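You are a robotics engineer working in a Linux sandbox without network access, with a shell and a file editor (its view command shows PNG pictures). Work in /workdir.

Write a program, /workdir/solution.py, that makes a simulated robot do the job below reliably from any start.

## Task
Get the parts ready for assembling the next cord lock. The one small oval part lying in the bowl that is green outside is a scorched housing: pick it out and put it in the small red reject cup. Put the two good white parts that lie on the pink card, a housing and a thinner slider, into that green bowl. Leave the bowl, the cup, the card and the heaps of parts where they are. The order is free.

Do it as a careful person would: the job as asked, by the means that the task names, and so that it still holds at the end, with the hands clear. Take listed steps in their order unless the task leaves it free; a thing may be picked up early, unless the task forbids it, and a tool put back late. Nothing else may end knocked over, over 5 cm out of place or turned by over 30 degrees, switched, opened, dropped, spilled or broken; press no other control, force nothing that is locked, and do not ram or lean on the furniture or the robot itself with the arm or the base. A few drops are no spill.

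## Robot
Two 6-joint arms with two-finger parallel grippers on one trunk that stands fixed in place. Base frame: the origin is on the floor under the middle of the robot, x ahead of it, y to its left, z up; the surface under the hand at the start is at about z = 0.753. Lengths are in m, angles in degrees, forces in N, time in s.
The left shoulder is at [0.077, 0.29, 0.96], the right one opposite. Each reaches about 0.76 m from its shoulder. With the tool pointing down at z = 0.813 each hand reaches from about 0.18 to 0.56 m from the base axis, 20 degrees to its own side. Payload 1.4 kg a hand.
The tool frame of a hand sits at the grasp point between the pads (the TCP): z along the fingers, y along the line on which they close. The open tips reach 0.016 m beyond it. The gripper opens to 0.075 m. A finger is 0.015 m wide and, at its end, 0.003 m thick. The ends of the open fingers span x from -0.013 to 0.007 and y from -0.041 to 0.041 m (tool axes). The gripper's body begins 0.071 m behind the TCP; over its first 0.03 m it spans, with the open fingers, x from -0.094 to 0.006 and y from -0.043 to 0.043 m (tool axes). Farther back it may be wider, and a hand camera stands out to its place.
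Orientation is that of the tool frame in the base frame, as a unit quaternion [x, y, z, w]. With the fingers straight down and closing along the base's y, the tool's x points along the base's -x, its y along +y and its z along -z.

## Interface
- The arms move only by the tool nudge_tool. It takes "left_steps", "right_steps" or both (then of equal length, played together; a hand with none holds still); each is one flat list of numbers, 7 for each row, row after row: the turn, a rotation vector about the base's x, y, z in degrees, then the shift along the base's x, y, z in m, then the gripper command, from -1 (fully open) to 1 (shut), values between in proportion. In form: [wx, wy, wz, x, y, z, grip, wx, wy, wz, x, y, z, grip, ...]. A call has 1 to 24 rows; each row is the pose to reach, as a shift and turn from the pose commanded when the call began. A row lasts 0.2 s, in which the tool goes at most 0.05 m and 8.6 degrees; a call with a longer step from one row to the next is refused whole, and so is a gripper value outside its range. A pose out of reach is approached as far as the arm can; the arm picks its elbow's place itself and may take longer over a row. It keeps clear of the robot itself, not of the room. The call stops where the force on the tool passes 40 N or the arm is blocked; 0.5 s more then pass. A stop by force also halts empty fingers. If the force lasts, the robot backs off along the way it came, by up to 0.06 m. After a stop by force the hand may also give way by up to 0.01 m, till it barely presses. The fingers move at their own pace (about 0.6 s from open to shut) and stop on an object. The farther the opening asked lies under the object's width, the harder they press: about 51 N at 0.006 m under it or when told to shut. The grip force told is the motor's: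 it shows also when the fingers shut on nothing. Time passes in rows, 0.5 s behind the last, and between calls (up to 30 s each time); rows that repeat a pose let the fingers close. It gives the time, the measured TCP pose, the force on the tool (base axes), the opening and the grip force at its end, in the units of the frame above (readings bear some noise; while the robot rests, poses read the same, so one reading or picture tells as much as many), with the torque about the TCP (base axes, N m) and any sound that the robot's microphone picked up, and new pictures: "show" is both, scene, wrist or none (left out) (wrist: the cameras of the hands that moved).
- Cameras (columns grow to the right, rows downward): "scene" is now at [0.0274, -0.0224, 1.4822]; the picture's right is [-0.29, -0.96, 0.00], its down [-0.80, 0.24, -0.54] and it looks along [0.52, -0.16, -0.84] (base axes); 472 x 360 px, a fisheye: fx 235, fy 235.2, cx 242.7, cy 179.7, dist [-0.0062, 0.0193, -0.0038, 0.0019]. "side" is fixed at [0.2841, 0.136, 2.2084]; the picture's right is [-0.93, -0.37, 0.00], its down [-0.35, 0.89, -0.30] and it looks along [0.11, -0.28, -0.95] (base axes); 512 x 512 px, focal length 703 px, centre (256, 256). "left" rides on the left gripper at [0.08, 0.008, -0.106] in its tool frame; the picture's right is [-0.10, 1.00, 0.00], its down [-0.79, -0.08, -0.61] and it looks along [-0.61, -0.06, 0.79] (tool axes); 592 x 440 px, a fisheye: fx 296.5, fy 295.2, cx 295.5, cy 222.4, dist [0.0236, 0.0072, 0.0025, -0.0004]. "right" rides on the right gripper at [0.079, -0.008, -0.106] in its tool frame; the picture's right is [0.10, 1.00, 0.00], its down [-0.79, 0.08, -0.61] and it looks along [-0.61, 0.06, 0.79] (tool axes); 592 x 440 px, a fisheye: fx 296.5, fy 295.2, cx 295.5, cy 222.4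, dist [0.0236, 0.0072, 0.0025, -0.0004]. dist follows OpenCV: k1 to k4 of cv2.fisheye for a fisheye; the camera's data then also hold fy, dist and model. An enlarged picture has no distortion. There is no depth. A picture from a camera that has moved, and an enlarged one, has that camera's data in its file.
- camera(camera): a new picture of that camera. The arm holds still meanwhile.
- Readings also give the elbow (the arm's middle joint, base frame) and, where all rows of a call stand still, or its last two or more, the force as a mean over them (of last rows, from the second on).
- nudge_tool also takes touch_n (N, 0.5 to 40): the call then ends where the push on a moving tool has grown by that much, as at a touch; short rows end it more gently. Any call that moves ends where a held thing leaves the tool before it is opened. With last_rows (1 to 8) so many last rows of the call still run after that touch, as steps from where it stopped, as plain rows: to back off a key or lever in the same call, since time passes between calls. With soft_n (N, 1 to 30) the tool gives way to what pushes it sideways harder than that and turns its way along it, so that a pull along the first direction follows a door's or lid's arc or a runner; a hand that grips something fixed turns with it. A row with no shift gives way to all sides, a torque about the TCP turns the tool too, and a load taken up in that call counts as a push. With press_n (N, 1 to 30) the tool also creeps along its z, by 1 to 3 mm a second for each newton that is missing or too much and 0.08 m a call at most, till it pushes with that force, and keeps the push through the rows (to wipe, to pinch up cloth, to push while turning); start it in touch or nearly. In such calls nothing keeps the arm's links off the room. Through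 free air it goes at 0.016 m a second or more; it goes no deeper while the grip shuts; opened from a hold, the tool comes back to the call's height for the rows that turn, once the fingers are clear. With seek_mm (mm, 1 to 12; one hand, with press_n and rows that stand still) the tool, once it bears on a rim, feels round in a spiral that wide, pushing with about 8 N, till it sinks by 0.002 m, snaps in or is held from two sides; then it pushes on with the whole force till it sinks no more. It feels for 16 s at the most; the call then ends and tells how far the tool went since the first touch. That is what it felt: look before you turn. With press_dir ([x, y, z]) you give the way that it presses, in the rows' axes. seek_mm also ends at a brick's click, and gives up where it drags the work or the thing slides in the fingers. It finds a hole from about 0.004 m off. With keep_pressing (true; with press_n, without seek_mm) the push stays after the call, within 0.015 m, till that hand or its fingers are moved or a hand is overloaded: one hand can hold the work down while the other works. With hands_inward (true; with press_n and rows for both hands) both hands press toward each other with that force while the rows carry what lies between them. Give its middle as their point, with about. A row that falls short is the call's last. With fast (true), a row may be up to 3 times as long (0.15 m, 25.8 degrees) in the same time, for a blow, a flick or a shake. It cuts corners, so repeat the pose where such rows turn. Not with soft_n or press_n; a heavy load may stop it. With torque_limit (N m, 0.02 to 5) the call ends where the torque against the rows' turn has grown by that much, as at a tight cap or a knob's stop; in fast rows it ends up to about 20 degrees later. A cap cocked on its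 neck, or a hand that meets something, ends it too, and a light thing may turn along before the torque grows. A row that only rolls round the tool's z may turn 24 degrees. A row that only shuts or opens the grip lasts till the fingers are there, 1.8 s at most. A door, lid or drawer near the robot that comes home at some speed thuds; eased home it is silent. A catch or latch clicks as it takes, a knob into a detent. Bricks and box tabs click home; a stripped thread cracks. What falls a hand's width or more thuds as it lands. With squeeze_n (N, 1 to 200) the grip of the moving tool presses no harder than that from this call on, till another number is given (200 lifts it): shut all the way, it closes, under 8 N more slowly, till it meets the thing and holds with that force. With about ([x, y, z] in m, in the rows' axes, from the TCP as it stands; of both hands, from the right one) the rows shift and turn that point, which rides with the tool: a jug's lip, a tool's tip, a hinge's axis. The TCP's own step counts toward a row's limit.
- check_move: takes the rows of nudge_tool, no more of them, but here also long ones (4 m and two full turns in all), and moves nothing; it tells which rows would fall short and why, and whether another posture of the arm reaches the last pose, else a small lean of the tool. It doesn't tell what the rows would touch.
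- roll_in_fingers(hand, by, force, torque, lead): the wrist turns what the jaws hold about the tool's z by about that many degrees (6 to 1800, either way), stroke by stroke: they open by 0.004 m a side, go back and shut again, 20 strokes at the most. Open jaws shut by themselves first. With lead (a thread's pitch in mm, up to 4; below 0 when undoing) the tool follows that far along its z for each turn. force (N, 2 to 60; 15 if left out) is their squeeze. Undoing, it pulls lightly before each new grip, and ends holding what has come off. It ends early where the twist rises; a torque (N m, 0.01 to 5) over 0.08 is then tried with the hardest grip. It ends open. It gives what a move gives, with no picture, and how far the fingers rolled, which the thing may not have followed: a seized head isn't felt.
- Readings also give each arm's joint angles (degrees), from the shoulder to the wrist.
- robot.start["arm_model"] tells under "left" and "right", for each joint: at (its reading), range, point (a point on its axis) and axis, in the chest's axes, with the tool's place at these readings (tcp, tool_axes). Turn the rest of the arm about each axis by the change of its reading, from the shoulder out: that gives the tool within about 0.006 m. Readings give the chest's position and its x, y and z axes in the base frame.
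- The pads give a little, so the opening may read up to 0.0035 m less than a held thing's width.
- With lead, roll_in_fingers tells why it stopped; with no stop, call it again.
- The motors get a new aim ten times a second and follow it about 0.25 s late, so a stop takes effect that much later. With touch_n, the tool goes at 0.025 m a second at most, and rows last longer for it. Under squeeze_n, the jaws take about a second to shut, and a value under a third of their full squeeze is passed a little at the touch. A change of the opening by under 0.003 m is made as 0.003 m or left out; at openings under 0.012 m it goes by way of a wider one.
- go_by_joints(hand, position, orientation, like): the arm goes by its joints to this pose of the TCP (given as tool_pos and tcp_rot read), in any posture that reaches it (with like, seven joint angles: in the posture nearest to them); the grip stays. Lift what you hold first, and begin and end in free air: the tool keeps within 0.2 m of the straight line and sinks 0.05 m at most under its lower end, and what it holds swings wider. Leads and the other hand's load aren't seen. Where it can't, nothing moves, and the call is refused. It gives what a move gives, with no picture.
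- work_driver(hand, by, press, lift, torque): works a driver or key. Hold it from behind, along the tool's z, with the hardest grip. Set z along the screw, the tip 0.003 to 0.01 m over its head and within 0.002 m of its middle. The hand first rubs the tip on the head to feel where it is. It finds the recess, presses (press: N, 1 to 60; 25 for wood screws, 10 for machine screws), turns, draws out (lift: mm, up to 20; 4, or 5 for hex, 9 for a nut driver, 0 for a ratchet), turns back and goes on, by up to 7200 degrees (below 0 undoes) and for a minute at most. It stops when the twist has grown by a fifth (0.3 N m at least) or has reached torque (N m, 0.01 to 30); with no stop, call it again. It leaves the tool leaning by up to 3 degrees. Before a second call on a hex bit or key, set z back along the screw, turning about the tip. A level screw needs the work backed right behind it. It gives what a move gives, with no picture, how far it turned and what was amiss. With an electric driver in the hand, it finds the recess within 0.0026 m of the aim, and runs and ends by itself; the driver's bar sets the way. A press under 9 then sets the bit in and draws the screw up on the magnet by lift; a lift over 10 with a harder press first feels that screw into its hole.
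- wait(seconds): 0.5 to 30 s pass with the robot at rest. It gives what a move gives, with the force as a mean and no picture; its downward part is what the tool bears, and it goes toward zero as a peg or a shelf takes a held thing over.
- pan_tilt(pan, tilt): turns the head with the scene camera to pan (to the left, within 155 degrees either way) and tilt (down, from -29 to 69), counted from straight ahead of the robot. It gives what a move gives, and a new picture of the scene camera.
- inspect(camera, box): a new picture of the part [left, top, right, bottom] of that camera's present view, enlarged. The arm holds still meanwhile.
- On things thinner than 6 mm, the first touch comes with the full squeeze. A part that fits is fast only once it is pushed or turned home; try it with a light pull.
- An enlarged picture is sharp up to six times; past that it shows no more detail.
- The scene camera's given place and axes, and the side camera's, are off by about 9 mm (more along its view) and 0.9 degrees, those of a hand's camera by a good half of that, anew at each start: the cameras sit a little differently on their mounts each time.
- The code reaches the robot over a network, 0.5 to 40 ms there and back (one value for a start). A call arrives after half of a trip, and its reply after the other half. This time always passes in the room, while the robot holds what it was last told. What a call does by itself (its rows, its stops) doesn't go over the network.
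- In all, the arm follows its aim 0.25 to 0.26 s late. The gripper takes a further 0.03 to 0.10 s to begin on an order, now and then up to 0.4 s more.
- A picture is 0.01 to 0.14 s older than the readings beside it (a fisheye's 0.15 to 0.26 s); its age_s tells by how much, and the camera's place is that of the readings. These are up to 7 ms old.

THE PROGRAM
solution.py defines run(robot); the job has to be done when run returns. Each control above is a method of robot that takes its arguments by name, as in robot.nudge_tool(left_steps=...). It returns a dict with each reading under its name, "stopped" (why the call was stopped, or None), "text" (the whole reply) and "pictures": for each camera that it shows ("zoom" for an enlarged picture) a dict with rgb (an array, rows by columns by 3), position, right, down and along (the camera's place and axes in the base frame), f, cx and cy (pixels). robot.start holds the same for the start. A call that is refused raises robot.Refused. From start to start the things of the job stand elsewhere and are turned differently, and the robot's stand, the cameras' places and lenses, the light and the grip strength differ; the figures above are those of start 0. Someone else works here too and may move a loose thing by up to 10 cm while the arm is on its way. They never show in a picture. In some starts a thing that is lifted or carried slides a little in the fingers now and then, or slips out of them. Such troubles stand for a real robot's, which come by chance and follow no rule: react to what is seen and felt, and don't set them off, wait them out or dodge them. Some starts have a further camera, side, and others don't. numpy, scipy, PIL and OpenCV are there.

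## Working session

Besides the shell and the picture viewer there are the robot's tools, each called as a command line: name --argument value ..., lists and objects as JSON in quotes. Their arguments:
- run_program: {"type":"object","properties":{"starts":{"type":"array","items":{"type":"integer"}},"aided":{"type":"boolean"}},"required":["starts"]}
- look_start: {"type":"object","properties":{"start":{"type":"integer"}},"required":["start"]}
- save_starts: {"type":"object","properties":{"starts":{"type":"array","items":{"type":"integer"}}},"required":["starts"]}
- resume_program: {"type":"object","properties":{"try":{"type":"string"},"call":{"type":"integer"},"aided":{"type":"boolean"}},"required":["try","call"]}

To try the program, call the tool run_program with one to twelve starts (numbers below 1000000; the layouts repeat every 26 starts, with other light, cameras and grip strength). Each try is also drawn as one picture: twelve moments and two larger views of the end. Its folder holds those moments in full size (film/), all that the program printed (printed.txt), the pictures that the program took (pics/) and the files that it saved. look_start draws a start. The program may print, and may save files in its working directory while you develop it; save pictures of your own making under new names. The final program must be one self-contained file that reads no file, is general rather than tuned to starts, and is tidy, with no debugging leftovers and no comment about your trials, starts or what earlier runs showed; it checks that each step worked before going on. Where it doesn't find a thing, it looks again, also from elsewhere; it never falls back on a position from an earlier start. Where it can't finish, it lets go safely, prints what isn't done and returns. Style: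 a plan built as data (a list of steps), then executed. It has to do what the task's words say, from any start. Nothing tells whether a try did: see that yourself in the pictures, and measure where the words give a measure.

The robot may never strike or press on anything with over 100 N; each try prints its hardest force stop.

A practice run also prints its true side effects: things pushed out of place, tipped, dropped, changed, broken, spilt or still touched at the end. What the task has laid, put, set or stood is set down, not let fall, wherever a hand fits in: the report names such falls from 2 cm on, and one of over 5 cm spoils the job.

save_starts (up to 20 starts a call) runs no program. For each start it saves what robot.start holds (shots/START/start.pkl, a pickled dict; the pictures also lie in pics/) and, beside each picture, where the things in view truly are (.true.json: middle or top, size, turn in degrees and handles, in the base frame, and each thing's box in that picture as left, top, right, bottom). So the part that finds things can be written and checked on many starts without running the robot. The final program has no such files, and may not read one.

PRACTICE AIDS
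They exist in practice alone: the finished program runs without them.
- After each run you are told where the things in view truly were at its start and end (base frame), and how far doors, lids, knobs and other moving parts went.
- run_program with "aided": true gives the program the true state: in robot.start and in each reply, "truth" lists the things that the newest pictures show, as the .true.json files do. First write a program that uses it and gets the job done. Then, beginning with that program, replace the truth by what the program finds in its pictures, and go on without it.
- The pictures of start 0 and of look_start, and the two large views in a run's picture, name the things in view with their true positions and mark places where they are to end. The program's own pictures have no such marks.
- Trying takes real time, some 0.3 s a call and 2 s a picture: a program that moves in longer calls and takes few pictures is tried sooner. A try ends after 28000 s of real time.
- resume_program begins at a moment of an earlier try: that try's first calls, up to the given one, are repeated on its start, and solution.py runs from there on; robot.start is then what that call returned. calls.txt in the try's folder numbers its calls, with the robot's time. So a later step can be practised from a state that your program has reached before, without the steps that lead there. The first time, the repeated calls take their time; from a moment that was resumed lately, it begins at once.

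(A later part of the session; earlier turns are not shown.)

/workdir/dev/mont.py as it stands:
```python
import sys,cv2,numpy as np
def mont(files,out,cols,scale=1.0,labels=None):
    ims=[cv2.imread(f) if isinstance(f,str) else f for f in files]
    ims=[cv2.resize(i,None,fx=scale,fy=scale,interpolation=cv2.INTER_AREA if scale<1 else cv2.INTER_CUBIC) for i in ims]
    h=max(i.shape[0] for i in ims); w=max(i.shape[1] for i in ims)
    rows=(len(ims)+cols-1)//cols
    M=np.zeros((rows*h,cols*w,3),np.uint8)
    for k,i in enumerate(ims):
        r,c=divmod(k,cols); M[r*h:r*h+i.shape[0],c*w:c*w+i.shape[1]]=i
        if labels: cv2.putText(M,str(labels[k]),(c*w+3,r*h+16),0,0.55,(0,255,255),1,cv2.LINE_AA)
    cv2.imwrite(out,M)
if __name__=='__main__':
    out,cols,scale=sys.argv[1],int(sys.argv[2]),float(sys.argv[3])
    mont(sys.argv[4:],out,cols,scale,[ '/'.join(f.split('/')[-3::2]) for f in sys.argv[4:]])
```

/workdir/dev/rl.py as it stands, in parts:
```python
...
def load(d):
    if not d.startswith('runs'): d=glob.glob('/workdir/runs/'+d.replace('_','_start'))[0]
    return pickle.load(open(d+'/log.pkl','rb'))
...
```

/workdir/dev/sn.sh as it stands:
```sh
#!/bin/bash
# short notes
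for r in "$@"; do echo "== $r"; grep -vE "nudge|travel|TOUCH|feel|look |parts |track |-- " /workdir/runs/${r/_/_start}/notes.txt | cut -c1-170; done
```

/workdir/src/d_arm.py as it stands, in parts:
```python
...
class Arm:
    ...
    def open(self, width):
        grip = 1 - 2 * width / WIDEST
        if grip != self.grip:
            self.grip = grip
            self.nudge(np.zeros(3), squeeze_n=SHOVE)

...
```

```bash
cd /workdir && cat dev/devlog.py && dev/sn.sh 019_16 | tail -40; grep -n "" runs/019_start16/notes.txt | sed -n 1,400p | tail -150 | cut -c1-200
```

```text
# ===== DEV ONLY =====
import pickle, time, traceback
np.set_printoptions(precision=1, suppress=True, linewidth=200)
LOG, TXT, NOW = [], [], [0.0]
def note(*a):
    TXT.append('%3d %5.1f ' % (len(LOG) - 1, NOW[0]) + ' '.join(str(x) for x in a))
def slim(r):
    r = dict(r)
    if r.get('pictures'):
        r['pictures'] = {k: {**p, 'rgb': cv2.imencode('.png', np.ascontiguousarray(p['rgb']))[1]} for k, p in r['pictures'].items()}
    return r
class Proxy:
    def __init__(s, robot):
        s.r, s.start, s.Refused = robot, robot.start, robot.Refused
        LOG.append(('start', {}, slim(robot.start), None))
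    def __getattr__(s, name):
        def call(**k):
            r = getattr(s.r, name)(**k)
            NOW[0] = r.get('time_s', NOW[0])
            j = JOB[0]
            LOG.append((name, k, slim(r), dict(side=j.arm.side, tilt=j.arm.tilt.copy(), shift=j.arm.shift, mount=j.arm.mount.copy(), reply={k: v for k, v in j.arm.reply.items() if k not in ('pictures', 'truth')}, cal=j.arm.calibrated, lev=j.arm.levelled, cloth=j.cloth, places={t.name: p for t, p in j.places.items()})))
            return r
        return call
JOB = [None]
def wrap(cls, name, before=None, after=None):
    f = getattr(cls, name)
    def g(self, *a, **k):
        state = before(self, *a, **k) if before else None
        try:
            out = f(self, *a, **k)
        except (Mishap, GiveUp) as e:
            if not getattr(e, 'noted', 0): note('!!', name, e); e.noted = 1
            raise
        if after: after(self, out, state, *a, **k)
        return out
    setattr(cls, name, g)
mm = lambda v: np.round(np.asarray(v) * 1000, 1)
def sp(s): return f'{s.part.name[:8]}@{mm(s.xy)} {s.yaw / DEG % 180:.0f} {s.vessel.name[-4:] if s.vessel else "-"} {s.score:.2f}'
def st(s): return s and f'{s.arm.side} yaw {(s.yaw / DEG + 180) % 360 - 180:.0f} lean {s.lean / DEG:.0f} op {s.opening * 1000:.0f} off {mm(s.offset)} cost {s.cost:.1f}'
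wrap(Job, '__init__', after=lambda j, *a: JOB.__setitem__(0, j))
wrap(Job, 'look', after=lambda j, o, s, **k: note('look', j.arm.side, 'tilt', turn_vector(j.arm.tilt)[:2] / DEG, 'shift', mm(j.arm.shift), *[f'{t.name[-4:]}{mm(p[:2])}' for t, p in o.items()]))
wrap(Job, 'overlook', after=lambda j, o, s, *a: note('overlook', *[f'{t.name[-4:]}{mm(p[:2])}' for t, p in j.places.items()]))
wrap(Job, 'parts_near', after=lambda j, o, s, xy, reach, level: (note('parts', mm(xy), reach, '|', ' | '.join(map(sp, o))), LOG[-1][3].update(near=(xy, reach, level))))
wrap(Job, 'track', after=lambda j, o, s, spot: (note('track', 'LOST' if o is spot else sp(o), 'from heel', mm(spin(o.xy - (j.arm.position + j.arm.rotation @ HEEL)[:2], -np.arctan2(*(-j.arm.rotation[1::-1, 0]))))), LOG[-1][3].update(near=(spot.xy, 0.012, spot.level), track=(spot.part.name, spot.yaw))))
wrap(Job, 'plan_grasp', after=lambda j, o, s, *a: note('GRASP', st(o)))
wrap(Job, 'set_down', before=lambda j, stance, spot: note('RELEASE', st(stance)))
for n in ('pick_up', 'put_in', 'locate', 'visit', 'recover', 'lay_aside'): wrap(Job, n, before=lambda j, *a, n=n: note('--', n))
wrap(Arm, 'calibrate', after=lambda a, o, s: note('calibrate', a.side, a.calibrated, mm(a.mount)))
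wrap(Arm, 'nudge', before=lambda a, *x, **k: a.position, after=lambda a, o, p, shift, twist=(0, 0, 0), **k: note('   nudge', mm(shift), 'got', mm(a.position - p), 'tw', np.round(np.array(twist) / DEG, 1), 'tip z %.1f' % ((a.tip_height - TABLE) * 1000), 'F', a.reading('contact_force'), 'op %.1f' % (a.opening * 1000)))
wrap(Arm, 'travel', after=lambda a, o, s, pose: note('  travel', a.side, mm(pose[0]), 'miss', mm(a.miss(pose)[0]), a.reading('joint angles')))
wrap(Arm, 'touch_down', after=lambda a, o, s, pose: note('TOUCH miss', mm(a.miss(pose)[0]), np.round(a.miss(pose)[1] / DEG, 1)))
wrap(Arm, 'feel_ground', after=lambda a, o, s, l: note('feel', mm(a.mount)))
wrap(Job, 'straddle', after=lambda j, o, s, spot, g: note('STRADDLE', mm(spin(j.arm.miss(g.pose(o.xy, o.stop))[0][:2], -g.yaw))))
wrap(Arm, 'play')
wrap(Arm, 'shut', after=lambda a, o, s: note('SHUT', mm(a.opening), a.reading('gripper_force')))
_run = run
def run(robot):
    t = time.time()
    try:
        _run(Proxy(robot))
    except Exception:
        TXT.append(traceback.format_exc()); print(TXT[-1][-900:])
    finally:
        print('robot s %.0f, calls %d, real s %.0f' % (NOW[0], len(LOG), time.time() - t))
        pickle.dump(LOG, open('log.pkl', 'wb')); open('notes.txt', 'w').write('\n'.join(TXT) + '\n')
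== 019_16
  8  12.3 GRASP right yaw 95 lean 15 op 30 off [0. 0.] cost 0.6
 11  17.5 calibrate right True [-1.9  5.2  0.3]
 15  21.5 GRASP right yaw 94 lean 15 op 30 off [0. 0.] cost 0.6
 28  36.3 STRADDLE [-0.1 -0. ]
 30  38.9 SHUT 16.6 8.5
 39  52.6 RELEASE right yaw 60 lean 30 op 25 off [5.  8.7] cost 1.6
 55  71.4 GRASP right yaw 87 lean 20 op 37 off [0. 0.] cost 1.5
 59  77.7 GRASP right yaw 88 lean 20 op 37 off [0. 0.] cost 1.6
 72  93.0 STRADDLE [-1.4  0.8]
 74  95.6 SHUT 16.2 13.5
 84 107.8 RELEASE right yaw 43 lean 20 op 25 off [ 5.1 -5.5] cost 0.1
 98 124.4 GRASP right yaw -86 lean 0 op 34 off [0. 0.] cost 0.3
104 134.8 GRASP right yaw -87 lean 0 op 34 off [0. 0.] cost 0.1
132 167.9 STRADDLE [0.2 0.8]
134 170.5 SHUT 13.7 14.6
138 181.3 !! play the right arm stopped: stopped in row 8 (right hand): the held thing left the tool; the commanded pose is now the measured one
142 184.6 GRASP left yaw -29 lean 5 op 36 off [0. 0.] cost 2.2
149 199.4 calibrate left True [ 0.9 -6.1  4.5]
154 204.0 GRASP left yaw -34 lean 5 op 36 off [0. 0.] cost 2.3
167 218.7 STRADDLE [0.  0.1]
169 221.5 SHUT 22.0 8.4
178 231.4 RELEASE left yaw -35 lean 10 op 31 off [-9.3  6.4] cost 0.1
99: 76  99.4 -- put_in
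100: 78 103.1    nudge [ 0.9  3.8 12.9] got [ 0.3  3.  10.7] tw [ 0.5 -1.4 -0.5] tip z 77.8 F [ 4.6  1.9 -1.2] op 16.2
101: 78 103.1   travel right [431.4  38.2 847.4] miss [0.6 0.8 2.2] [42.  48.1  0.  67.5 44.8 88.6 -0.5]
102: 79 103.1 look right tilt [ 1.  -0.6] shift [ 0.  -1.8  3.2] bowl[434.4  48.9] card[542.8 -95.1]
103: 80 103.1 parts [434.4  48.9] 0.028 | 
104: 81 105.0    nudge [8.5 5.7 1. ] got [10.6  7.  13.2] tw [-1.6 -0.5 -0.1] tip z 92.1 F [-6.3 -6.3 -0.5] op 15.8
105: 82 106.1    nudge [ -2.1  -1.3 -12.2] got [ -2.2  -0.7 -10.4] tw [-1.2  0.9  0.2] tip z 81.7 F [-2.9 -2.7  0.7] op 15.8
106: 82 106.1   travel right [439.2  43.1 847.4] miss [ 0.1 -0.6 -1.8] [42.5 51.4  0.  60.8 48.7 90.4 -0.5]
107: 83 106.1 look right tilt [ 1.3 -0.7] shift [ 0.  -1.8  4.1] bowl[434.3  47.8] card[542.7 -96. ]
108: 84 107.8    nudge [  0.   -1.7 -24.6] got [  0.5  -0.7 -22.4] tw [-0.2  0.4  0.2] tip z 60.2 F [0.9 0.1 0.8] op 15.8
109: 84 107.8 RELEASE right yaw 43 lean 20 op 25 off [ 5.1 -5.5] cost 0.1
110: 85 109.3    nudge [ -0.5  -1.  -32.2] got [ -0.2   0.2 -31.7] tw [-0.1  0.4 -0.1] tip z 28.5 F [ 0.5 -0.8  2. ] op 15.8
111: 86 110.6    nudge [-0.3 -1.2 -6. ] got [ 0.  -0.3 -5.2] tw [ 0.2  0.  -0. ] tip z 23.3 F [-0.7  0.5  1.8] op 15.8
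112: 87 111.9    nudge [-0.3 -0.9 -6. ] got [-1.  -0.9 -8.2] tw [ 0.2  0.  -0. ] tip z 15.1 F [1.2 1.4 0.9] op 15.8
113: 88 113.2    nudge [ 0.7  0.  -6. ] got [ 1.9  0.7 -2.1] tw [-0.1 -0.  -0.1] tip z 13.0 F [-0.1 -0.3  1.9] op 15.8
114: 89 114.5    nudge [-0. -0. -6.] got [ 0.3  0.4 -0.2] tw [-0.  0. -0.] tip z 12.8 F [-1.1 -1.3  4.1] op 16.2
115: 90 115.8    nudge [-0. -0. -6.] got [ 1.   1.  -0.5] tw [-0.  0. -0.] tip z 12.3 F [-1.  -1.3  6.2] op 16.2
116: 90 115.8 TOUCH miss [-2.5 -2.1 -4.3] [-0.7  0.7  0.1]
117: 91 117.2    nudge [0. 0. 0.] got [ 0.2  0.5 -2.2] tw [0. 0. 0.] tip z 10.1 F [-2.4 -1.7  5.5] op 24.8
118: 92 119.5    nudge [ 0.   0.  75.9] got [-7.8 -7.  45.2] tw [0. 0. 0.] tip z 55.4 F [-0.1 -0.7 -2.3] op 25.2
119: 93 121.0    nudge [ 0.   0.  30.6] got [ 0.5 -0.6 30.5] tw [0. 0. 0.] tip z 85.9 F [-0.3  0.2 -2.3] op 25.2
120: 93 121.0 -- locate
121: 94 121.0 look right tilt [ 1.1 -0.9] shift [ 0.  -1.8  2.8] bowl[435.5  46.7] card[543.3 -97.2]
122: 95 121.0 parts [439.4  42.3] 0.05 | good hou@[441.5  45. ] 47 bowl 1.79
123: 95 121.0 -- locate
124: 96 124.4   travel right [ 498.  -115.9  907.3] miss [-2.1 -0.7 -1.8] [23.2 46.7  0.  55.1 64.6 90.6  0.2]
125: 97 124.4 look right tilt [ 0.7 -0.9] shift [ 0.  -1.8  2.6] bowl[424.1  41.7] card[ 531.9 -102.8]
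126: 98 124.4 parts [ 532.2 -101.5] 0.06 | slider@[ 532.7 -101.5] 94 - 2.00
127: 98 124.4 -- pick_up
128: 98 124.4 GRASP right yaw -86 lean 0 op 34 off [0. 0.] cost 0.3
129: 99 128.0    nudge [0. 0. 0.] got [-0.1  0.4  0.2] tw [0. 0. 0.] tip z 141.7 F [1.4 1.  0.1] op 34.2
130:102 134.8    nudge [  0.7  -2.3 -12.4] got [  2.2  -1.6 -10.6] tw [ 1.1  0.4 -0.5] tip z 81.7 F [-1.9 -0.1 -0.1] op 34.2
131:102 134.8   travel right [ 532.8 -102.5  846. ] miss [-1.5 -0.7 -1.8] [ 18.3  62.7   0.   40.   78.4  90.5 104.5]
132:103 134.8 look right tilt [-0.4 -1.5] shift [ 0.  -1.8  2.1]  cup[412.5 -96.8] card[ 527.8 -104.4]
133:104 134.8 parts [ 532.7 -101.5] 0.05 | slider@[ 529.  -104.5] 93 - 1.88
134:104 134.8 GRASP right yaw -87 lean 0 op 34 off [0. 0.] cost 0.1
135:105 137.1    nudge [-5.3 -3.6 -1.3] got [ -7.4  -4.4 -14.6] tw [ 1.4  0.6 -1.2] tip z 66.3 F [ 6.1  2.5 -1.6] op 34.2
136:106 138.2    nudge [ 2.1  0.8 13.3] got [ 1.4  0.1 14.9] tw [ 0.4 -1.4  0. ] tip z 81.6 F [ 7.4  3.  -0.8] op 34.2
137:106 138.2   travel right [ 529.  -105.5  846. ] miss [ 0.7  0.7 -1.6] [ 17.5  59.1   0.   47.   74.9  88.9 105.1]
138:107 139.9    nudge [  0.7   0.7 -58.3] got [  5.2   1.9 -44.2] tw [-0.4  0.1  0.1] tip z 37.0 F [-0.9  0.2  1. ] op 34.2
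139:108 141.0    nudge [ -4.5  -1.2 -14.1] got [ -5.9  -1.5 -17. ] tw [-0.7  1.4  0.1] tip z 20.3 F [-4.  -0.8  0.3] op 34.2
140:109 141.0 track slider@[ 528.6 -103.1] 93 - 1.82 from heel [4.5 1.2]
141:110 142.5    nudge [ 1.   1.6 -6. ] got [ 1.7  1.1 -4.1] tw [-0.  -0.3  0. ] tip z 16.3 F [-3.9 -1.3  1. ] op 34.2
142:111 143.8    nudge [-0.7  0.5 -6. ] got [ 1.1  0.8 -4.8] tw [ 0.1  0.1 -0. ] tip z 11.5 F [-2.2 -1.2  1.5] op 34.2
143:112 145.2    nudge [-1.8 -0.3 -6. ] got [-0.8 -0.6 -6.4] tw [ 0.1  0.2 -0. ] tip z 5.1 F [ 1.2 -0.2  1.5] op 34.2
144:113 146.5    nudge [-0.  0. -6.] got [-0.1 -0.1 -0.6] tw [ 0.  0. -0.] tip z 4.5 F [-3.5 -0.6  4.1] op 34.2
145:114 147.8    nudge [-0.  0. -6.] got [ 0.   0.1 -0.3] tw [ 0.  0. -0.] tip z 4.2 F [-2.8 -1.8  5.4] op 34.2
146:115 149.1    nudge [-0.  0. -6.] got [ 0.  -0.1 -0.2] tw [ 0.  0. -0.] tip z 4.0 F [-4.1 -1.8  6.6] op 34.2
147:115 149.1 TOUCH miss [-0.9  0.4 -0.7] [ 0.1  0.2 -0. ]
148:115 149.1 feel [-2.7  5.2  1.7]
149:116 149.1 track slider@[ 527.9 -101.2] 93 - 1.73 from heel [ 3.2 -1.5]
150:117 150.8    nudge [0. 0. 0.] got [-2.2  0.1 -0.2] tw [0. 0. 0.] tip z 3.1 F [-1.6 -1.5  8.5] op 20.5
151:118 150.8 track slider@[ 528.1 -101.3] 93 - 1.64 from heel [3.5 1. ]
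152:119 152.3    nudge [0. 0. 0.] got [4.7 0.6 0.5] tw [0. 0. 0.] tip z 3.4 F [-2.2 -1.   6.3] op 33.5
153:120 153.8    nudge [ 0.   0.  25.9] got [-0.6 -0.4  0.8] tw [0. 0. 0.] tip z 4.3 F [ 0.5  0.5 -0.3] op 33.5
154:121 155.3    nudge [ 0.  0. 25.] got [-9.9 -3.2 15.3] tw [0. 0. 0.] tip z 19.2 F [ 1.4  0.3 -2.6] op 33.5
155:122 156.8    nudge [ 7.4  6.  -6. ] got [10.6  6.5  2.5] tw [ 0.5 -1.9  0.4] tip z 22.0 F [ 2.6  0.3 -0.1] op 33.5
156:123 158.1    nudge [-0. -0. -6.] got [ 2.6  0.8 -0.1] tw [-0.  0. -0.] tip z 21.7 F [-0.4 -0.9  0.2] op 33.5
157:124 159.4    nudge [-0. -0. -6.] got [ 1.6  0.7 -2.4] tw [-0.  0. -0.] tip z 19.2 F [ 0.3 -0.9  1.4] op 33.5
158:125 160.8    nudge [-0. -0. -6.] got [ 0.  -0.2 -5.4] tw [-0.  0. -0.] tip z 13.8 F [-1.1  0.   1.9] op 33.5
159:126 162.3    nudge [-7.4 -1.8 -6. ] got [-8.1 -2.1 -8.3] tw [-0.6  1.9 -0.1] tip z 6.0 F [-3.5 -0.6  1.2] op 33.5
160:127 163.6    nudge [ 0.  0. -6.] got [ 0.3  0.3 -2.4] tw [ 0. -0. -0.] tip z 3.6 F [-3.1 -1.2  2.5] op 33.5
161:128 164.9    nudge [ 0.  0. -6.] got [ 0.   0.  -0.2] tw [ 0. -0. -0.] tip z 3.4 F [-2.4 -1.4  3.7] op 33.5
162:129 166.2    nudge [ 0.  0. -6.] got [-0.1  0.2 -0.2] tw [ 0. -0. -0.] tip z 3.2 F [-0.2 -1.3  6.4] op 33.8
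163:129 166.2 TOUCH miss [ 0.5 -0.2  0. ] [ 0.3 -0.  -0.2]
164:129 166.2 feel [-2.7  5.2  1.7]
165:130 166.2 track slider@[ 527.9 -100.9] 93 - 1.72 from heel [ 6.2 -0.5]
166:131 167.9    nudge [0. 0. 0.] got [-1.3 -0.1  0.2] tw [0. 0. 0.] tip z 3.5 F [-2.5 -1.4  5.3] op 20.2
167:132 167.9 track slider@[ 528.  -100.9] 93 - 1.58 from heel [6.3 0.9]
168:132 167.9 STRADDLE [0.2 0.8]
169:133 169.4    nudge [0. 0. 0.] got [0.2 0.2 0. ] tw [0. 0. 0.] tip z 3.5 F [-2.5 -1.8  5.9] op 13.7
170:134 170.5    nudge [0. 0. 0.] got [0. 0. 0.] tw [0. 0. 0.] tip z 3.5 F [-3.3 -1.4  6.3] op 13.7
171:134 170.5 SHUT 13.7 14.6
172:135 172.8    nudge [ 0.   0.  82.5] got [-3.5 -1.  52.1] tw [0. 0. 0.] tip z 55.4 F [-0.3 -0.6 -1.5] op 13.7
173:136 174.3    nudge [ 0.   0.  30.6] got [-0.7  0.  28.2] tw [0. 0. 0.] tip z 83.6 F [ 1.2  0.4 -2.3] op 13.7
174:136 174.3 -- put_in
175:138 181.3 !! play the right arm stopped: stopped in row 8 (right hand): the held thing left the tool; the commanded pose is now the measured one
176:138 181.3 -- recover
177:140 184.6    nudge [0. 0. 0.] got [ 0.1 -0.2  0. ] tw [0. 0. 0.] tip z 90.1 F [ 0.4 -0.4 -0.2] op 29.9
178:140 184.6 -- locate
179:141 184.6 look right tilt [ 0.6 -1.1] shift [ 0.1 -2.2  2.1] bowl[433.9  47.2]  cup[427.  -89.3] card[542.1 -96.2]
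180:142 184.6 parts [422.5  45.6] 0.05 | good hou@[440.6  45. ] 48 bowl 1.77 | slider@[427.3  50.9] 61 bowl 1.17
181:142 184.6 -- pick_up
182:142 184.6 GRASP left yaw -29 lean 5 op 36 off [0. 0.] cost 2.2
183:144 191.6   travel right [ 251. -420. 1026.] miss [-2.  -1.8  1.8] [-25.5  -0.4   0.   95.7  85.6  90.9 -25.4]
184:145 194.1    nudge [0. 0. 0.] got [ 0.2 -0.1 -0.1] tw [0. 0. 0.] tip z 259.8 F [-0.1 -0.6 -0.4] op 32.0
185:146 197.8   travel left [426.1  52.5 891.5] miss [ 4.2  0.6 -3.5] [34.3 45.9  0.  59.1 70.  89.7  0.1]
186:147 197.8 look left tilt [1.1 1.4] shift [ 0.   0.  -5.3] bowl[432.7  52.2]  cup[416.9 -81.3] card[531.2 -95.9]
187:148 199.4   travel left [438.7  48.2 846. ] miss [-0.8  3.1  0.3] [33.8 56.3  0.  50.6 70.9 89.9  0. ]
188:149 199.4 calibrate left True [ 0.9 -6.1  4.5]
189:150 201.5    nudge [0. 0. 0.] got [-0.7 -1.1  0.3] tw [0. 0. 0.] tip z 79.9 F [ 0.   0.4 -1.1] op 36.0
190:151 202.8    nudge [-10.1   6.1   0.5] got [-7.5  9.4 -6.8] tw [-2.3 -3.9  4.5] tip z 72.8 F [ 5.7 -3.5  0.6] op 36.0
191:152 204.0    nudge [-2.6 -3.3  7.3] got [-3.4 -0.5  5.9] tw [-0.8 -1.2  0.5] tip z 78.6 F [ 2.3 -2.  -0.1] op 36.0
192:152 204.0   travel left [428.7  50.1 846.5] miss [ 0.8 -2.8  1.4] [33.6 46.3  0.  68.5 58.4 90.3  4.4]
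193:153 204.0 look left tilt [0.9 1.7] shift [ 0.   0.  -1.7] bowl[428.5  45.9]  cup[412.9 -88.4] card[ 526.4 -102.1]
194:154 204.0 parts [427.3  50.9] 0.05 | good hou@[436.1  43. ] 43 bowl 1.71 | slider@[423.4  48.3] 56 bowl 1.51
195:154 204.0 GRASP left yaw -34 lean 5 op 36 off [0. 0.] cost 2.3
196:155 206.3    nudge [-3.2 -5.4 -2.2] got [-2.6 -5.2 -0.3] tw [ 0.2 -0.3 -4.7] tip z 81.8 F [ 1.6 -1.1 -1.3] op 36.0
197:155 206.3   travel left [424.7  47.5 846.5] miss [-0.6 -0.2 -1.9] [34.6 46.3  0.  68.5 58.2 90.4  1.9]
198:156 208.0    nudge [ -0.6  -0.2 -53.9] got [  2.9  -1.7 -43.9] tw [-0.1  0.1 -1.3] tip z 37.8 F [ 0.  -0.6  1.8] op 36.0
199:157 209.1    nudge [ -3.5   1.5 -10. ] got [ -4.1   1.4 -12.8] tw [1.  1.2 0.1] tip z 25.2 F [-3.2  1.7  1.4] op 36.0
200:158 209.1 track slider@[421.7  47.6] 57 bowl 1.54 from heel [ 3.4 -1.2]
201:159 210.7    nudge [-1.1 -0.7 -6. ] got [-1.3 -0.5 -4.7] tw [0.  0.1 0.3] tip z 20.5 F [-1.6  0.7  0.5] op 36.0
202:160 212.0    nudge [ 0.2 -0.2 -6. ] got [ 1.2 -1.4 -7.3] tw [-0.2 -0.2  0.3] tip z 13.1 F [-1.2  1.3  0.4] op 36.0
203:161 213.3    nudge [-1.   1.2 -6. ] got [-1.8  0.9 -5.1] tw [ 0.1  0.  -0.1] tip z 8.0 F [ 0.6 -0.5  1.1] op 36.0
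204:162 214.6    nudge [ 0.  0. -6.] got [ 0.2 -0.2 -0.9] tw [ 0.  0. -0.] tip z 7.1 F [ 2.6 -1.1  3.7] op 36.0
205:163 215.9    nudge [ 0.  0. -6.] got [ 0.2  0.2 -0.5] tw [ 0.  0. -0.] tip z 6.6 F [-1.2  0.8  6. ] op 36.0
206:164 217.2    nudge [ 0.  0. -6.] got [-0.1  0.1  0.1] tw [ 0.  0. -0.] tip z 6.7 F [-2.   1.1  7.5] op 36.0
207:164 217.2 TOUCH miss [0.5 0.2 1.2] [ 0.1  0.  -0.1]
208:164 217.2 feel [-0.  -6.1  5.8]
209:165 217.2 track slider@[421.4  48.1] 57 bowl 1.35 from heel [4.7 0.7]
210:166 218.7    nudge [0. 0. 0.] got [0.4 0.  0. ] tw [0. 0. 0.] tip z 8.0 F [-2.6  2.   7. ] op 28.1
211:167 218.7 track slider@[420.8  48. ] 55 bowl 1.39 from heel [3.9 0.1]
212:167 218.7 STRADDLE [0.  0.1]
213:168 220.4    nudge [0. 0. 0.] got [ 0.2 -0.3  0. ] tw [0. 0. 0.] tip z 8.0 F [-1.   1.   7.5] op 22.0
214:169 221.5    nudge [0. 0. 0.] got [0. 0. 0.] tw [0. 0. 0.] tip z 8.0 F [-0.2  1.2  6.5] op 22.0
215:169 221.5 SHUT 22.0 8.4
216:170 223.8    nudge [ 0.  0. 78.] got [-5.2  4.  48.2] tw [0. 0. 0.] tip z 56.4 F [-1.1  0.4 -2.2] op 22.0
217:171 225.3    nudge [ 0.   0.  29.6] got [ 0.9 -0.8 29.9] tw [0. 0. 0.] tip z 86.3 F [-0.1  1.6 -1.9] op 22.0
218:171 225.3 -- put_in
219:172 226.7    nudge [18.  -9.2 -6.1] got [ 18.5 -10.8   4.4] tw [-1.  -1.3 -0.7] tip z 90.4 F [-5.9  4.  -1.3] op 22.0
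220:173 227.8    nudge [ -0.5   1.6 -10.5] got [ 0.4  0.8 -9.4] tw [ 0.7  1.1 -0.4] tip z 81.1 F [-1.4  0.9 -0.1] op 22.0
221:173 227.8   travel left [436.   40.7 846.5] miss [-0.9  0.8 -1.1] [34.7 50.   0.  62.4 60.3 90.3 -0.2]
222:174 227.8 look left tilt [0.9 1.8] shift [-0.8  0.6  0.1] bowl[428.9  46.3]  cup[413.6 -88.2] card[ 527.2 -101.6]
223:175 227.8 parts [428.9  46.3] 0.028 | good hou@[437.1  40.7] 43 bowl 1.80
224:176 230.1    nudge [-16.4  12.1  -1.2] got [-15.9  12.6  -9.7] tw [-2.6 -3.8  0.4] tip z 71.6 F [ 4.2 -3.9  0.3] op 22.0
225:176 230.1   travel left [420.5  52.  847. ] miss [-0.5 -0.5  8.5] [34.5 41.8  0.  79.2 48.3 90.1 -0.1]
226:177 230.1 look left tilt [0.8 1.4] shift [-0.8  0.6 -1.1] bowl[430.5  45.6]  cup[414.9 -88.7] card[ 529.  -102.2]
227:178 231.4    nudge [  1.2  -1.2 -12.3] got [  0.5  -1.7 -10.5] tw [-0.4 -0.6  0.2] tip z 59.8 F [ 3.6 -2.2  0.3] op 22.0
228:178 231.4 RELEASE left yaw -35 lean 10 op 31 off [-9.3  6.4] cost 0.1
229:179 232.9    nudge [  0.7   0.5 -31.8] got [  1.8  -1.5 -23.4] tw [ 0.2  0.2 -0. ] tip z 36.3 F [-0.8  0.1  1. ] op 22.0
230:180 234.1    nudge [-1.1  2.  -8.4] got [ -3.5   3.2 -11.8] tw [0.7 0.9 0. ] tip z 24.7 F [-3.8  2.3  0.7] op 22.0
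231:181 235.4    nudge [ 2.4 -1.2 -6. ] got [ 2.9 -1.  -4.4] tw [-0.4 -0.5 -0. ] tip z 20.2 F [-7.2  4.2  1.9] op 22.0
232:182 236.7    nudge [-0.5 -0.2 -6. ] got [ 1.4 -1.1 -4.2] tw [-0.1 -0.  -0. ] tip z 16.0 F [-1.6  1.6  1.6] op 22.0
233:183 238.0    nudge [-1.9  0.9 -6. ] got [ 0.4 -1.  -3.3] tw [-0.   0.2 -0. ] tip z 12.7 F [ 1.1 -0.7  3.3] op 22.0
234:184 239.3    nudge [-2.3  1.9 -6. ] got [ 0.3  0.6 -0.8] tw [ 0.3  0.5 -0. ] tip z 11.9 F [ 4.7 -3.2  5.9] op 22.0
235:185 240.6    nudge [-0.  0. -6.] got [ 0.1  0.  -0.5] tw [ 0.  0. -0.] tip z 11.4 F [ 2.5 -2.4  7.9] op 22.0
236:186 241.9    nudge [-0.  0. -6.] got [-0.3 -0.5 -0.5] tw [ 0.  0. -0.] tip z 10.9 F [ 4.  -2.5 10.5] op 22.0
237:186 241.9 TOUCH miss [-2.4  1.8 -2.9] [ 0.5  0.6 -0.1]
238:187 243.7    nudge [0. 0. 0.] got [-0.7  0.1  2.1] tw [0. 0. 0.] tip z 13.0 F [0.9 0.3 0.7] op 31.0
239:188 246.1    nudge [ 0.  0. 73.] got [-7.3  7.1 38.9] tw [0. 0. 0.] tip z 52.1 F [-1.6  0.8 -2.7] op 31.0
240:189 247.6    nudge [ 0.   0.  33.9] got [-0.4 -0.1 32.8] tw [0. 0. 0.] tip z 84.9 F [-0.4  0.5 -1.9] op 31.0
241:189 247.6 -- locate
242:190 247.6 look left tilt [0.8 1.1] shift [-0.8  0.6 -1.1] bowl[430.5  45.7]  cup[414.8 -88.3] card[ 529.8 -102.8]
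243:191 247.6 parts [421.3  52. ] 0.05 | slider@[423.6  51.4] 51 bowl 1.73 | good hou@[438.3  40.5] 40 bowl 1.68
244:191 247.6 -- locate
245:192 247.6 look left tilt [0.7 1. ] shift [-0.8  0.6 -1.2] bowl[430.6  45.7]  cup[414.9 -88.3] card[ 530.2 -102.9]
246:193 247.6 parts [441.5  45. ] 0.05 | good hou@[438.5  40.5] 41 bowl 1.71 | slider@[423.9  51.4] 51 bowl 1.69
247:195 254.6    nudge [-5.6  0.4 -8.8] got [-6.8 -2.5 -8.4] tw [-0.3  1.3 -0.1] tip z 260.3 F [2.5 0.8 0.6] op 31.0
248:195 254.6   travel left [ 251.  420. 1026.] miss [ 1.2  2.9 -0.4] [-27.2  -1.4   0.   95.1  86.3  88.6 -27.3]
```

```bash
cd /workdir && for r in 0 3 7 11 16 19; do echo == $r; grep -E "plan_grasp|grasp|pinch|pick_up|Mishap|left the" runs/019_start$r/notes.txt | cut -c1-190 | head -40; done
```

```text
== 0
  9  13.6 -- pick_up
 53  70.3 -- pick_up
 98 127.4 -- pick_up
122 165.7 !! play the right arm stopped: stopped in row 5 (right hand): the held thing left the tool; the commanded pose is now the measured one
126 169.1 -- pick_up
126 169.1 !! plan_grasp no hand gets at the slider
129 172.6 -- pick_up
129 172.6 !! plan_grasp no hand gets at the slider
132 175.8 -- pick_up
132 175.8 !! plan_grasp no hand gets at the slider
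135 179.2 -- pick_up
135 179.2 !! plan_grasp no hand gets at the slider
138 182.6 -- pick_up
138 182.6 !! plan_grasp no hand gets at the slider
141 185.8 -- pick_up
141 185.8 !! plan_grasp no hand gets at the slider
144 189.1 -- pick_up
144 189.1 !! plan_grasp no hand gets at the slider
== 3
  8  11.4 -- pick_up
 55  74.5 -- pick_up
 98 129.5 -- pick_up
135 181.2 !! play the right arm stopped: stopped in row 6 (right hand): the held thing left the tool; the commanded pose is now the measured one
139 184.6 -- pick_up
== 7
  8  11.3 -- pick_up
 59  75.9 -- pick_up
 94 122.0 !! pick_up the fingers don't have the good housing by its sides
100 129.2 -- pick_up
142 180.8 -- pick_up
== 11
  8  13.2 -- pick_up
 71  96.9 -- pick_up
116 151.1 -- pick_up
150 193.7 !! pick_up the fingers don't have the slider by its sides
156 201.1 -- pick_up
189 241.8 !! pick_up the fingers don't have the slider by its sides
195 249.2 -- pick_up
== 16
  8  12.3 -- pick_up
 55  71.4 -- pick_up
 98 124.4 -- pick_up
138 181.3 !! play the right arm stopped: stopped in row 8 (right hand): the held thing left the tool; the commanded pose is now the measured one
142 184.6 -- pick_up
== 19
  9   9.9 -- pick_up
104 116.7 -- pick_up
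146 170.2 -- pick_up
```

```bash
cd /workdir && sed -n 128,142p runs/019_start16/calls.txt | cut -c1-260; ls runs/019_start16; cat dev/rl.py; python - <<'P'
import pickle
L=pickle.load(open('runs/019_start16/log.pkl','rb'))
for i in (132,135,136,137,138,141):
    n,k,r,s=L[i]
    print(i,n,r.get('time_s'),[t for t in (r.get('truth') or []) if 'slider' in str(t.get('name'))][:1], r.get('right_opening'), r.get('right_gripper_force'), r.get('right_tool_pos'))
print(L[138][2]['text'])
P
grep -E "SHUT|GRASP|STRADDLE|!!|put_in" runs/019_start{0,3,7,11,19}/notes.txt | cut -c1-150
```

```text
128 164.9 s nudge_tool
129 166.2 s nudge_tool
130 166.2 s inspect
131 167.9 s nudge_tool
132 167.9 s inspect
133 169.4 s nudge_tool
134 170.5 s nudge_tool
135 172.8 s nudge_tool
136 174.3 s nudge_tool
137 178.5 s nudge_tool
138 181.3 s nudge_tool
139 183.3 s wait
140 184.6 s nudge_tool
141 184.6 s camera
142 185.0 s inspect
calls.txt
film
film.png
log.pkl
notes.txt
pics
printed.txt
solution.py
"""replay helpers"""
import sys,pickle,glob,time; sys.path.insert(0,'/workdir/dev')
exec('\n\n'.join(open(f).read() for f in sorted(glob.glob('/workdir/src/*.py'))))
from mont import mont
np.set_printoptions(precision=2,suppress=True,linewidth=200)
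def fat(r):
    r=dict(r)
    if r.get('pictures'): r['pictures']={k:{**p,'rgb':cv2.imdecode(p['rgb'],1)} for k,p in r['pictures'].items()}
    return r
def load(d):
    if not d.startswith('runs'): d=glob.glob('/workdir/runs/'+d.replace('_','_start'))[0]
    return pickle.load(open(d+'/log.pkl','rb'))
class Rb: pass
def arm_at(L,i):
    s=L[i][3]; r=Rb(); r.start=fat(L[0][2]); a=Arm(r,s['side']); a.tilt,a.shift,a.mount,a.reply,a.calibrated,a.levelled=s['tilt'],s['shift'] if 'shift' in s else s['rise']*UP,s['mount'],s['reply'],s['cal'],s['lev']
    return a
def places_at(L,i): return {t:L[i][3]['places'][t.name] for t in LANDMARKS if t.name in L[i][3]['places']}
def view_at(L,i):
    pic=list(fat(L[i][2])['pictures'].values())[0]; v=arm_at(L,i).view(pic); v.cloth=L[i][3]['cloth']; return v
def img(L,i,mask=True):
    v=view_at(L,i); im=list(fat(L[i][2])['pictures'].values())[0]['rgb'][...,::-1].copy()
    if mask: im[cv2.Canny(v.clear*255,50,100)>0]=(0,255,0)
    return im,v
SH=[(HOUSING, yaw * DEG) for yaw in range(0, 180, 15)] + [(SLIDER, yaw * DEG) for yaw in range(0, 360, 18)]
def explain(L,i,least=0.6):
    im,v=img(L,i); xy,reach,level=L[i][3]['near']; P=places_at(L,i)
    for G in part_guesses(v,xy,reach,level,SH):
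        ves,fl=ground(v,P,G[HOUSING],level); mv=np.append((fl-level)*slant(v,G[HOUSING],level+FACE),0)
        F=sorted([(*fit_part(v,p,g+mv,fl),p) for p,g in G.items()],key=lambda f:-f[0]); sc,pl,part=F[0]; tone,blot,con=part_tones(v,part,pl,fl)
        if sc>least:
            print(i,f'{part.name[-7:]} {np.round(pl[:2]*1000,1)} {pl[2]/DEG%180:.0f} s{sc:.2f}/{F[1][0]:.2f} {tone} b{blot:.2f} c{con:.2f}',ves and ves.name)
            off,_=part_pattern(part,pl[2],slant(v,pl,fl+FACE))
            for p in v.project(at_level(off+pl[:2],fl+FACE)): cv2.circle(im,tuple(np.round(p).astype(int)),1,(0,0,255),-1)
    return im
if __name__=='__main__':
    L=load(sys.argv[1]); idx=[int(a) for a in sys.argv[2:]]
    mont([explain(L,i) if 'near' in L[i][3] else img(L,i)[0] for i in idx],'/workdir/dev/m1.png',3,0.9,idx)
132 inspect None [{'name': 'cord lock slider', 'centre': [0.531, -0.1, 0.753], 'size': [0.023, 0.014, 0.004], 'yaw': 90.0, 'tilt': 0, 'foot_top_z': [0.751, 0.755]}] None None None
135 nudge_tool 172.8 [{'name': 'cord lock slider', 'centre': [0.526, -0.101, 0.803], 'size': [0.023, 0.014, 0.004], 'yaw': 90.0, 'tilt': 2, 'foot_top_z': [0.801, 0.806]}] 0.0137 13.6 [0.5238, -0.1003, 0.8201]
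136 nudge_tool 174.3 [{'name': 'cord lock slider', 'centre': [0.525, -0.101, 0.831], 'size': [0.023, 0.014, 0.004], 'yaw': 90.0, 'tilt': 2, 'foot_top_z': [0.829, 0.834]}] 0.0137 13.9 [0.5231, -0.1003, 0.8483]
137 nudge_tool 178.5 [{'name': 'cord lock slider', 'centre': [0.443, 0.017, 0.844], 'size': [0.023, 0.014, 0.004], 'yaw': -176.0, 'tilt': 8, 'foot_top_z': [0.84, 0.847]}] 0.0137 13.7 [0.4424, 0.0128, 0.86]
138 nudge_tool 181.3 [{'name': 'cord lock slider', 'centre': [0.423, 0.054, 0.763], 'size': [0.023, 0.014, 0.004], 'yaw': 55.0, 'tilt': 30, 'foot_top_z': [0.758, 0.769]}] 0.0 6.9 [0.4223, 0.0479, 0.8559]
141 camera None [{'name': 'cord lock slider', 'centre': [0.423, 0.054, 0.763], 'size': [0.023, 0.014, 0.004], 'yaw': 55.0, 'tilt': 30, 'foot_top_z': [0.758, 0.769]}] None None None
time_s: 181.3
left_tool_pos: [0.2536, 0.4225, 1.0259]
left_tcp_rot: [-0.002, 1.0, 0.003, 0.0]
left_contact_force: [0.3, -0.4, 0.7]
left_mean force: [2.99, 0.98, 1.76]
left_ft_torque: [-0.01, 0.0, 0.0]
left_opening: 0.0749
left_gripper_force: 0.2
left_joint angles: [-27.1, -0.4, 0.0, 94.5, 85.7, 90.3, -26.9]
left_elbow: [0.0759, 0.3082, 1.2241]
right_tool_pos: [0.4223, 0.0479, 0.8559]
right_tcp_rot: [-0.36, 0.929, 0.05, 0.066]
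right_contact_force: [-0.1, -1.3, -0.4]
right_mean force: [1.01, 0.51, -0.01]
right_ft_torque: [0.02, 0.02, 0.02]
right_opening: 0.0
right_gripper_force: 6.9
right_joint angles: [42.9, 63.5, 0.0, 35.2, 72.2, 87.4, 0.7]
right_elbow: [0.2481, -0.126, 1.0778]
right joints allow a turn about the tool's z of: [120.0, -120.0]
chest position: [0.0001, -0.0001, 0.9601]
chest axes: [[1.0, 0.0, 0.0], [0.0, 1.0, 0.0], [0.0, 0.0, 1.0]]
head pan, tilt: [-6.7, 62.2]
stopped in row 8 (right hand): the held thing left the tool; the commanded pose is now the measured one
runs/019_start0/notes.txt:  9  13.6 GRASP right yaw 95 lean 15 op 30 off [0. 0.] cost 0.6
runs/019_start0/notes.txt: 16  22.8 GRASP right yaw 96 lean 15 op 30 off [0. 0.] cost 0.6
runs/019_start0/notes.txt: 28  37.4 STRADDLE [-1.5 -2.4]
runs/019_start0/notes.txt: 30  40.0 SHUT 16.3 13.1
runs/019_start0/notes.txt: 32  44.1 -- put_in
runs/019_start0/notes.txt: 53  70.3 GRASP right yaw 88 lean 20 op 37 off [0. 0.] cost 1.4
runs/019_start0/notes.txt: 57  76.8 GRASP right yaw 89 lean 20 op 37 off [0. 0.] cost 1.6
runs/019_start0/notes.txt: 70  92.2 STRADDLE [-1.  -0.5]
runs/019_start0/notes.txt: 72  94.9 SHUT 16.3 14.2
runs/019_start0/notes.txt: 74  98.8 -- put_in
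runs/019_start0/notes.txt: 98 127.4 GRASP right yaw -85 lean 0 op 34 off [0. 0.] cost 0.1
runs/019_start0/notes.txt:103 136.8 GRASP right yaw -85 lean 0 op 34 off [0. 0.] cost 0.1
runs/019_start0/notes.txt:116 152.4 STRADDLE [-2.4  0.7]
runs/019_start0/notes.txt:118 155.4 SHUT 13.4 13.7
runs/019_start0/notes.txt:120 159.3 -- put_in
runs/019_start0/notes.txt:122 165.7 !! play the right arm stopped: stopped in row 5 (right hand): the held thing left the tool; the commanded pose is 
runs/019_start0/notes.txt:126 169.1 !! plan_grasp no hand gets at the slider
runs/019_start0/notes.txt:129 172.6 !! plan_grasp no hand gets at the slider
runs/019_start0/notes.txt:132 175.8 !! plan_grasp no hand gets at the slider
runs/019_start0/notes.txt:135 179.2 !! plan_grasp no hand gets at the slider
runs/019_start0/notes.txt:138 182.6 !! plan_grasp no hand gets at the slider
runs/019_start0/notes.txt:141 185.8 !! plan_grasp no hand gets at the slider
runs/019_start0/notes.txt:144 189.1 !! plan_grasp no hand gets at the slider
runs/019_start3/notes.txt:  8  11.4 GRASP right yaw 88 lean 15 op 30 off [0. 0.] cost 0.6
runs/019_start3/notes.txt: 15  20.8 GRASP right yaw 88 lean 15 op 30 off [0. 0.] cost 0.6
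runs/019_start3/notes.txt: 26  33.2 STRADDLE [-2.3 -0.7]
runs/019_start3/notes.txt: 28  36.3 SHUT 16.3 12.4
runs/019_start3/notes.txt: 30  40.2 -- put_in
runs/019_start3/notes.txt: 55  74.5 GRASP right yaw 81 lean 20 op 37 off [0. 0.] cost 1.3
runs/019_start3/notes.txt: 59  81.1 GRASP right yaw 82 lean 20 op 37 off [0. 0.] cost 1.4
runs/019_start3/notes.txt: 72  97.0 STRADDLE [-0.3  0.5]
runs/019_start3/notes.txt: 74  99.7 SHUT 16.5 7.0
runs/019_start3/notes.txt: 76 103.9 -- put_in
runs/019_start3/notes.txt: 98 129.5 GRASP right yaw -86 lean 0 op 34 off [0. 0.] cost 0.4
runs/019_start3/notes.txt:104 140.1 GRASP right yaw -87 lean 0 op 34 off [0. 0.] cost 0.7
runs/019_start3/notes.txt:130 172.1 STRADDLE [ 0.1 -1.8]
runs/019_start3/notes.txt:132 175.2 SHUT 13.7 12.6
runs/019_start3/notes.txt:134 179.0 -- put_in
runs/019_start3/notes.txt:135 181.2 !! play the right arm stopped: stopped in row 6 (right hand): the held thing left the tool; the commanded pose is 
runs/019_start3/notes.txt:139 184.6 GRASP right yaw 124 lean 0 op 34 off [0. 0.] cost 1.2
runs/019_start3/notes.txt:144 195.1 GRASP right yaw 124 lean 0 op 34 off [0. 0.] cost 1.3
runs/019_start3/notes.txt:156 209.5 STRADDLE [ 0.7 -2.1]
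runs/019_start3/notes.txt:158 212.1 SHUT 13.8 10.8
runs/019_start3/notes.txt:160 216.0 -- put_in
runs/019_start7/notes.txt:  8  11.3 GRASP right yaw 89 lean 20 op 30 off [0. 0.] cost 1.3
runs/019_start7/notes.txt: 15  21.2 GRASP right yaw 88 lean 15 op 30 off [0. 0.] cost 0.8
runs/019_start7/notes.txt: 29  37.4 STRADDLE [-2.2 -0.6]
runs/019_start7/notes.txt: 31  40.3 SHUT 16.0 12.2
runs/019_start7/notes.txt: 33  44.2 -- put_in
runs/019_start7/notes.txt: 59  75.9 GRASP right yaw 81 lean 35 op 37 off [0. 0.] cost 3.8
runs/019_start7/notes.txt: 63  82.5 GRASP right yaw 82 lean 35 op 37 off [0. 0.] cost 3.7
runs/019_start7/notes.txt: 93 120.4 STRADDLE [-2.2  0.2]
runs/019_start7/notes.txt: 94 122.0 !! pick_up the fingers don't have the good housing by its sides
runs/019_start7/notes.txt:100 129.2 GRASP right yaw 81 lean 35 op 37 off [0. 0.] cost 4.4
runs/019_start7/notes.txt:104 133.4 GRASP right yaw 81 lean 35 op 37 off [0. 0.] cost 4.5
runs/019_start7/notes.txt:117 149.7 STRADDLE [-1.   0.2]
runs/019_start7/notes.txt:119 152.3 SHUT 15.7 10.9
runs/019_start7/notes.txt:121 156.4 -- put_in
runs/019_start7/notes.txt:142 180.8 GRASP right yaw 76 lean 30 op 34 off [0. 0.] cost 3.4
runs/019_start7/notes.txt:146 186.9 GRASP right yaw 76 lean 30 op 34 off [0. 0.] cost 3.4
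runs/019_start7/notes.txt:171 217.4 STRADDLE [-0.9  0.2]
runs/019_start7/notes.txt:173 220.1 SHUT 13.5 8.8
runs/019_start7/notes.txt:175 223.8 -- put_in
runs/019_start11/notes.txt:  8  13.2 GRASP left yaw 89 lean 0 op 30 off [0. 0.] cost 0.0
runs/019_start11/notes.txt: 26  38.8 GRASP left yaw 92 lean 0 op 30 off [0. 0.] cost 0.0
runs/019_start11/notes.txt: 39  53.8 STRADDLE [-0.9 -2.5]
runs/019_start11/notes.txt: 41  56.7 SHUT 16.3 12.2
runs/019_start11/notes.txt: 43  60.5 -- put_in
runs/019_start11/notes.txt: 71  96.9 GRASP left yaw -5 lean 40 op 39 off [0. 0.] cost 8.9
runs/019_start11/notes.txt: 76 103.8 GRASP left yaw -5 lean 40 op 39 off [0. 0.] cost 8.9
runs/019_start11/notes.txt: 88 117.9 STRADDLE [ 1.6 -1.7]
runs/019_start11/notes.txt: 90 120.3 SHUT 25.0 11.9
runs/019_start11/notes.txt: 92 124.3 -- put_in
runs/019_start11/notes.txt:116 151.1 GRASP left yaw -5 lean 45 op 36 off [0. 0.] cost 11.0
runs/019_start11/notes.txt:120 156.5 GRASP left yaw -4 lean 45 op 36 off [0. 0.] cost 11.1
runs/019_start11/notes.txt:149 191.9 STRADDLE [-1.5  0.5]
runs/019_start11/notes.txt:150 193.7 !! pick_up the fingers don't have the slider by its sides
runs/019_start11/notes.txt:156 201.1 GRASP left yaw -9 lean 45 op 36 off [0. 0.] cost 12.4
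runs/019_start11/notes.txt:161 206.6 GRASP left yaw -10 lean 45 op 36 off [0. 0.] cost 13.2
runs/019_start11/notes.txt:188 239.9 STRADDLE [ 2.2 -1.3]
runs/019_start11/notes.txt:189 241.8 !! pick_up the fingers don't have the slider by its sides
runs/019_start11/notes.txt:195 249.2 GRASP left yaw -10 lean 45 op 36 off [0. 0.] cost 13.8
runs/019_start11/notes.txt:200 254.6 GRASP left yaw -9 lean 45 op 36 off [0. 0.] cost 13.6
runs/019_start11/notes.txt:244 308.3 STRADDLE [ 1.9 -1.4]
runs/019_start11/notes.txt:246 311.4 SHUT 22.0 11.1
runs/019_start11/notes.txt:248 315.5 -- put_in
runs/019_start19/notes.txt:  9   9.9 GRASP right yaw 46 lean 0 op 30 off [0. 0.] cost 0.0
runs/019_start19/notes.txt: 16  18.9 GRASP right yaw 46 lean 0 op 30 off [0. 0.] cost 0.0
runs/019_start19/notes.txt: 28  32.6 STRADDLE [ 0.3 -0.7]
runs/019_start19/notes.txt: 30  35.2 SHUT 16.3 10.1
runs/019_start19/notes.txt: 32  38.8 -- put_in
runs/019_start19/notes.txt: 39  45.4 !! travel the right arm doesn't get to its place
runs/019_start19/notes.txt: 40  47.4 -- put_in
runs/019_start19/notes.txt: 46  51.8 !! travel the right arm doesn't get to its place
runs/019_start19/notes.txt: 47  53.8 -- put_in
runs/019_start19/notes.txt: 53  58.1 !! travel the right arm doesn't get to its place
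runs/019_start19/notes.txt: 54  60.1 -- put_in
runs/019_start19/notes.txt: 60  64.5 !! travel the right arm doesn't get to its place
runs/019_start19/notes.txt: 61  66.5 -- put_in
runs/019_start19/notes.txt: 67  70.8 !! travel the right arm doesn't get to its place
runs/019_start19/notes.txt: 68  72.8 -- put_in
runs/019_start19/notes.txt: 74  77.2 !! travel the right arm doesn't get to its place
runs/019_start19/notes.txt: 75  79.2 -- put_in
runs/019_start19/notes.txt: 81  83.5 !! travel the right arm doesn't get to its place
runs/019_start19/notes.txt: 82  85.5 -- put_in
runs/019_start19/notes.txt: 88  89.9 !! travel the right arm doesn't get to its place
runs/019_start19/notes.txt:104 116.7 GRASP right yaw 45 lean 0 op 37 off [0. 0.] cost 0.0
runs/019_start19/notes.txt:108 123.5 GRASP right yaw 46 lean 0 op 37 off [0. 0.] cost 0.0
runs/019_start19/notes.txt:120 137.7 STRADDLE [-2.2 -0.1]
runs/019_start19/notes.txt:122 140.3 SHUT 16.3 9.0
runs/019_start19/notes.txt:124 143.9 -- put_in
runs/019_start19/notes.txt:146 170.2 GRASP right yaw 46 lean 0 op 34 off [0. 0.] cost 0.0
runs/019_start19/notes.txt:150 176.9 GRASP right yaw 46 lean 0 op 34 off [0. 0.] cost 0.0
runs/019_start19/notes.txt:176 209.1 STRADDLE [-0.8  2.1]
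runs/019_start19/notes.txt:178 212.2 SHUT 13.7 15.6
runs/019_start19/notes.txt:180 216.0 -- put_in
```

```bash
cd /workdir && cp solution.py dev/solution_dev019.py && cat > solution.py <<'P'
import numpy as np
from scipy.spatial.transform import Rotation as R
def show(tag, r):
    t=[t for t in r.get('truth',[]) if 'slider' in t['name']]
    p=np.array(r['right_tool_pos']); 
    print(tag, r['time_s'], 'op',r['right_opening'], 'gf',r['right_gripper_force'], t and (np.round((np.array(t[0]['centre'])-p)*1000,1).tolist(), t[0]['yaw'], t[0]['tilt'], t[0]['foot_top_z']), r['stopped'])
def run(robot):
    show('s',robot.start)
    rows=[]
    for z in (0.012,0.024,0.036,0.048,0.048,0.048): rows+= [0,0,0,0,0,z,1]
    r=robot.nudge_tool(right_steps=rows); show('lift',r)
    for i in range(12):
        r=robot.wait(seconds=2.5); show('wait',r)
        if r['right_opening']<0.003: return
        if i%4==0: robot.inspect(camera='right',box=[246,170,346,270])
    for i in range(3):
        for s in (-1,1):
            rows=[]
            for k in range(1,17): rows+=[0,0,-s*5*k,0,0,0,1]
            r=robot.nudge_tool(right_steps=rows); show('turn',r)
            if r['right_opening']<0.003: return
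P
grep -n "def frame" -A22 src/b_vision.py
```

```text
118:def frame(view, points):
119-    """A square box in the view's picture round the points; None if they lie outside."""
120-    pixels, size = view.project(points), np.array(view.rgb.shape[1::-1])
121-    low, high = np.clip(pixels.min(axis=0), 0, size), np.clip(pixels.max(axis=0), 0, size)
122-    if (high - low).min() < 12:
123-        return None
124-    side = np.clip((high - low).max(), size[0] / 6, size[1])
125-    corner = np.clip((low + high - side) / 2, 0, size - side)
126-    return [int(value) for value in (*corner, *(corner + side))]
127-
128-
129-def whiteness(tones):
130-    """Brightness of the dimmer of red and green: low for the cloth and for both outsides."""
131-    return tones[..., 2] + np.minimum(tones[..., 0] + 0.1, 0)
132-
133-
134-def pinkness(tones):
135-    red, blue, bright = np.moveaxis(tones, -1, 0)
136-    return (red > 0.15) & (red < 0.62) & (np.abs(blue) < 0.22) & (bright > 0.3)
137-
138-
139-# ---------------------------------------------------------------- finding the bowl, cup and card
140-
```

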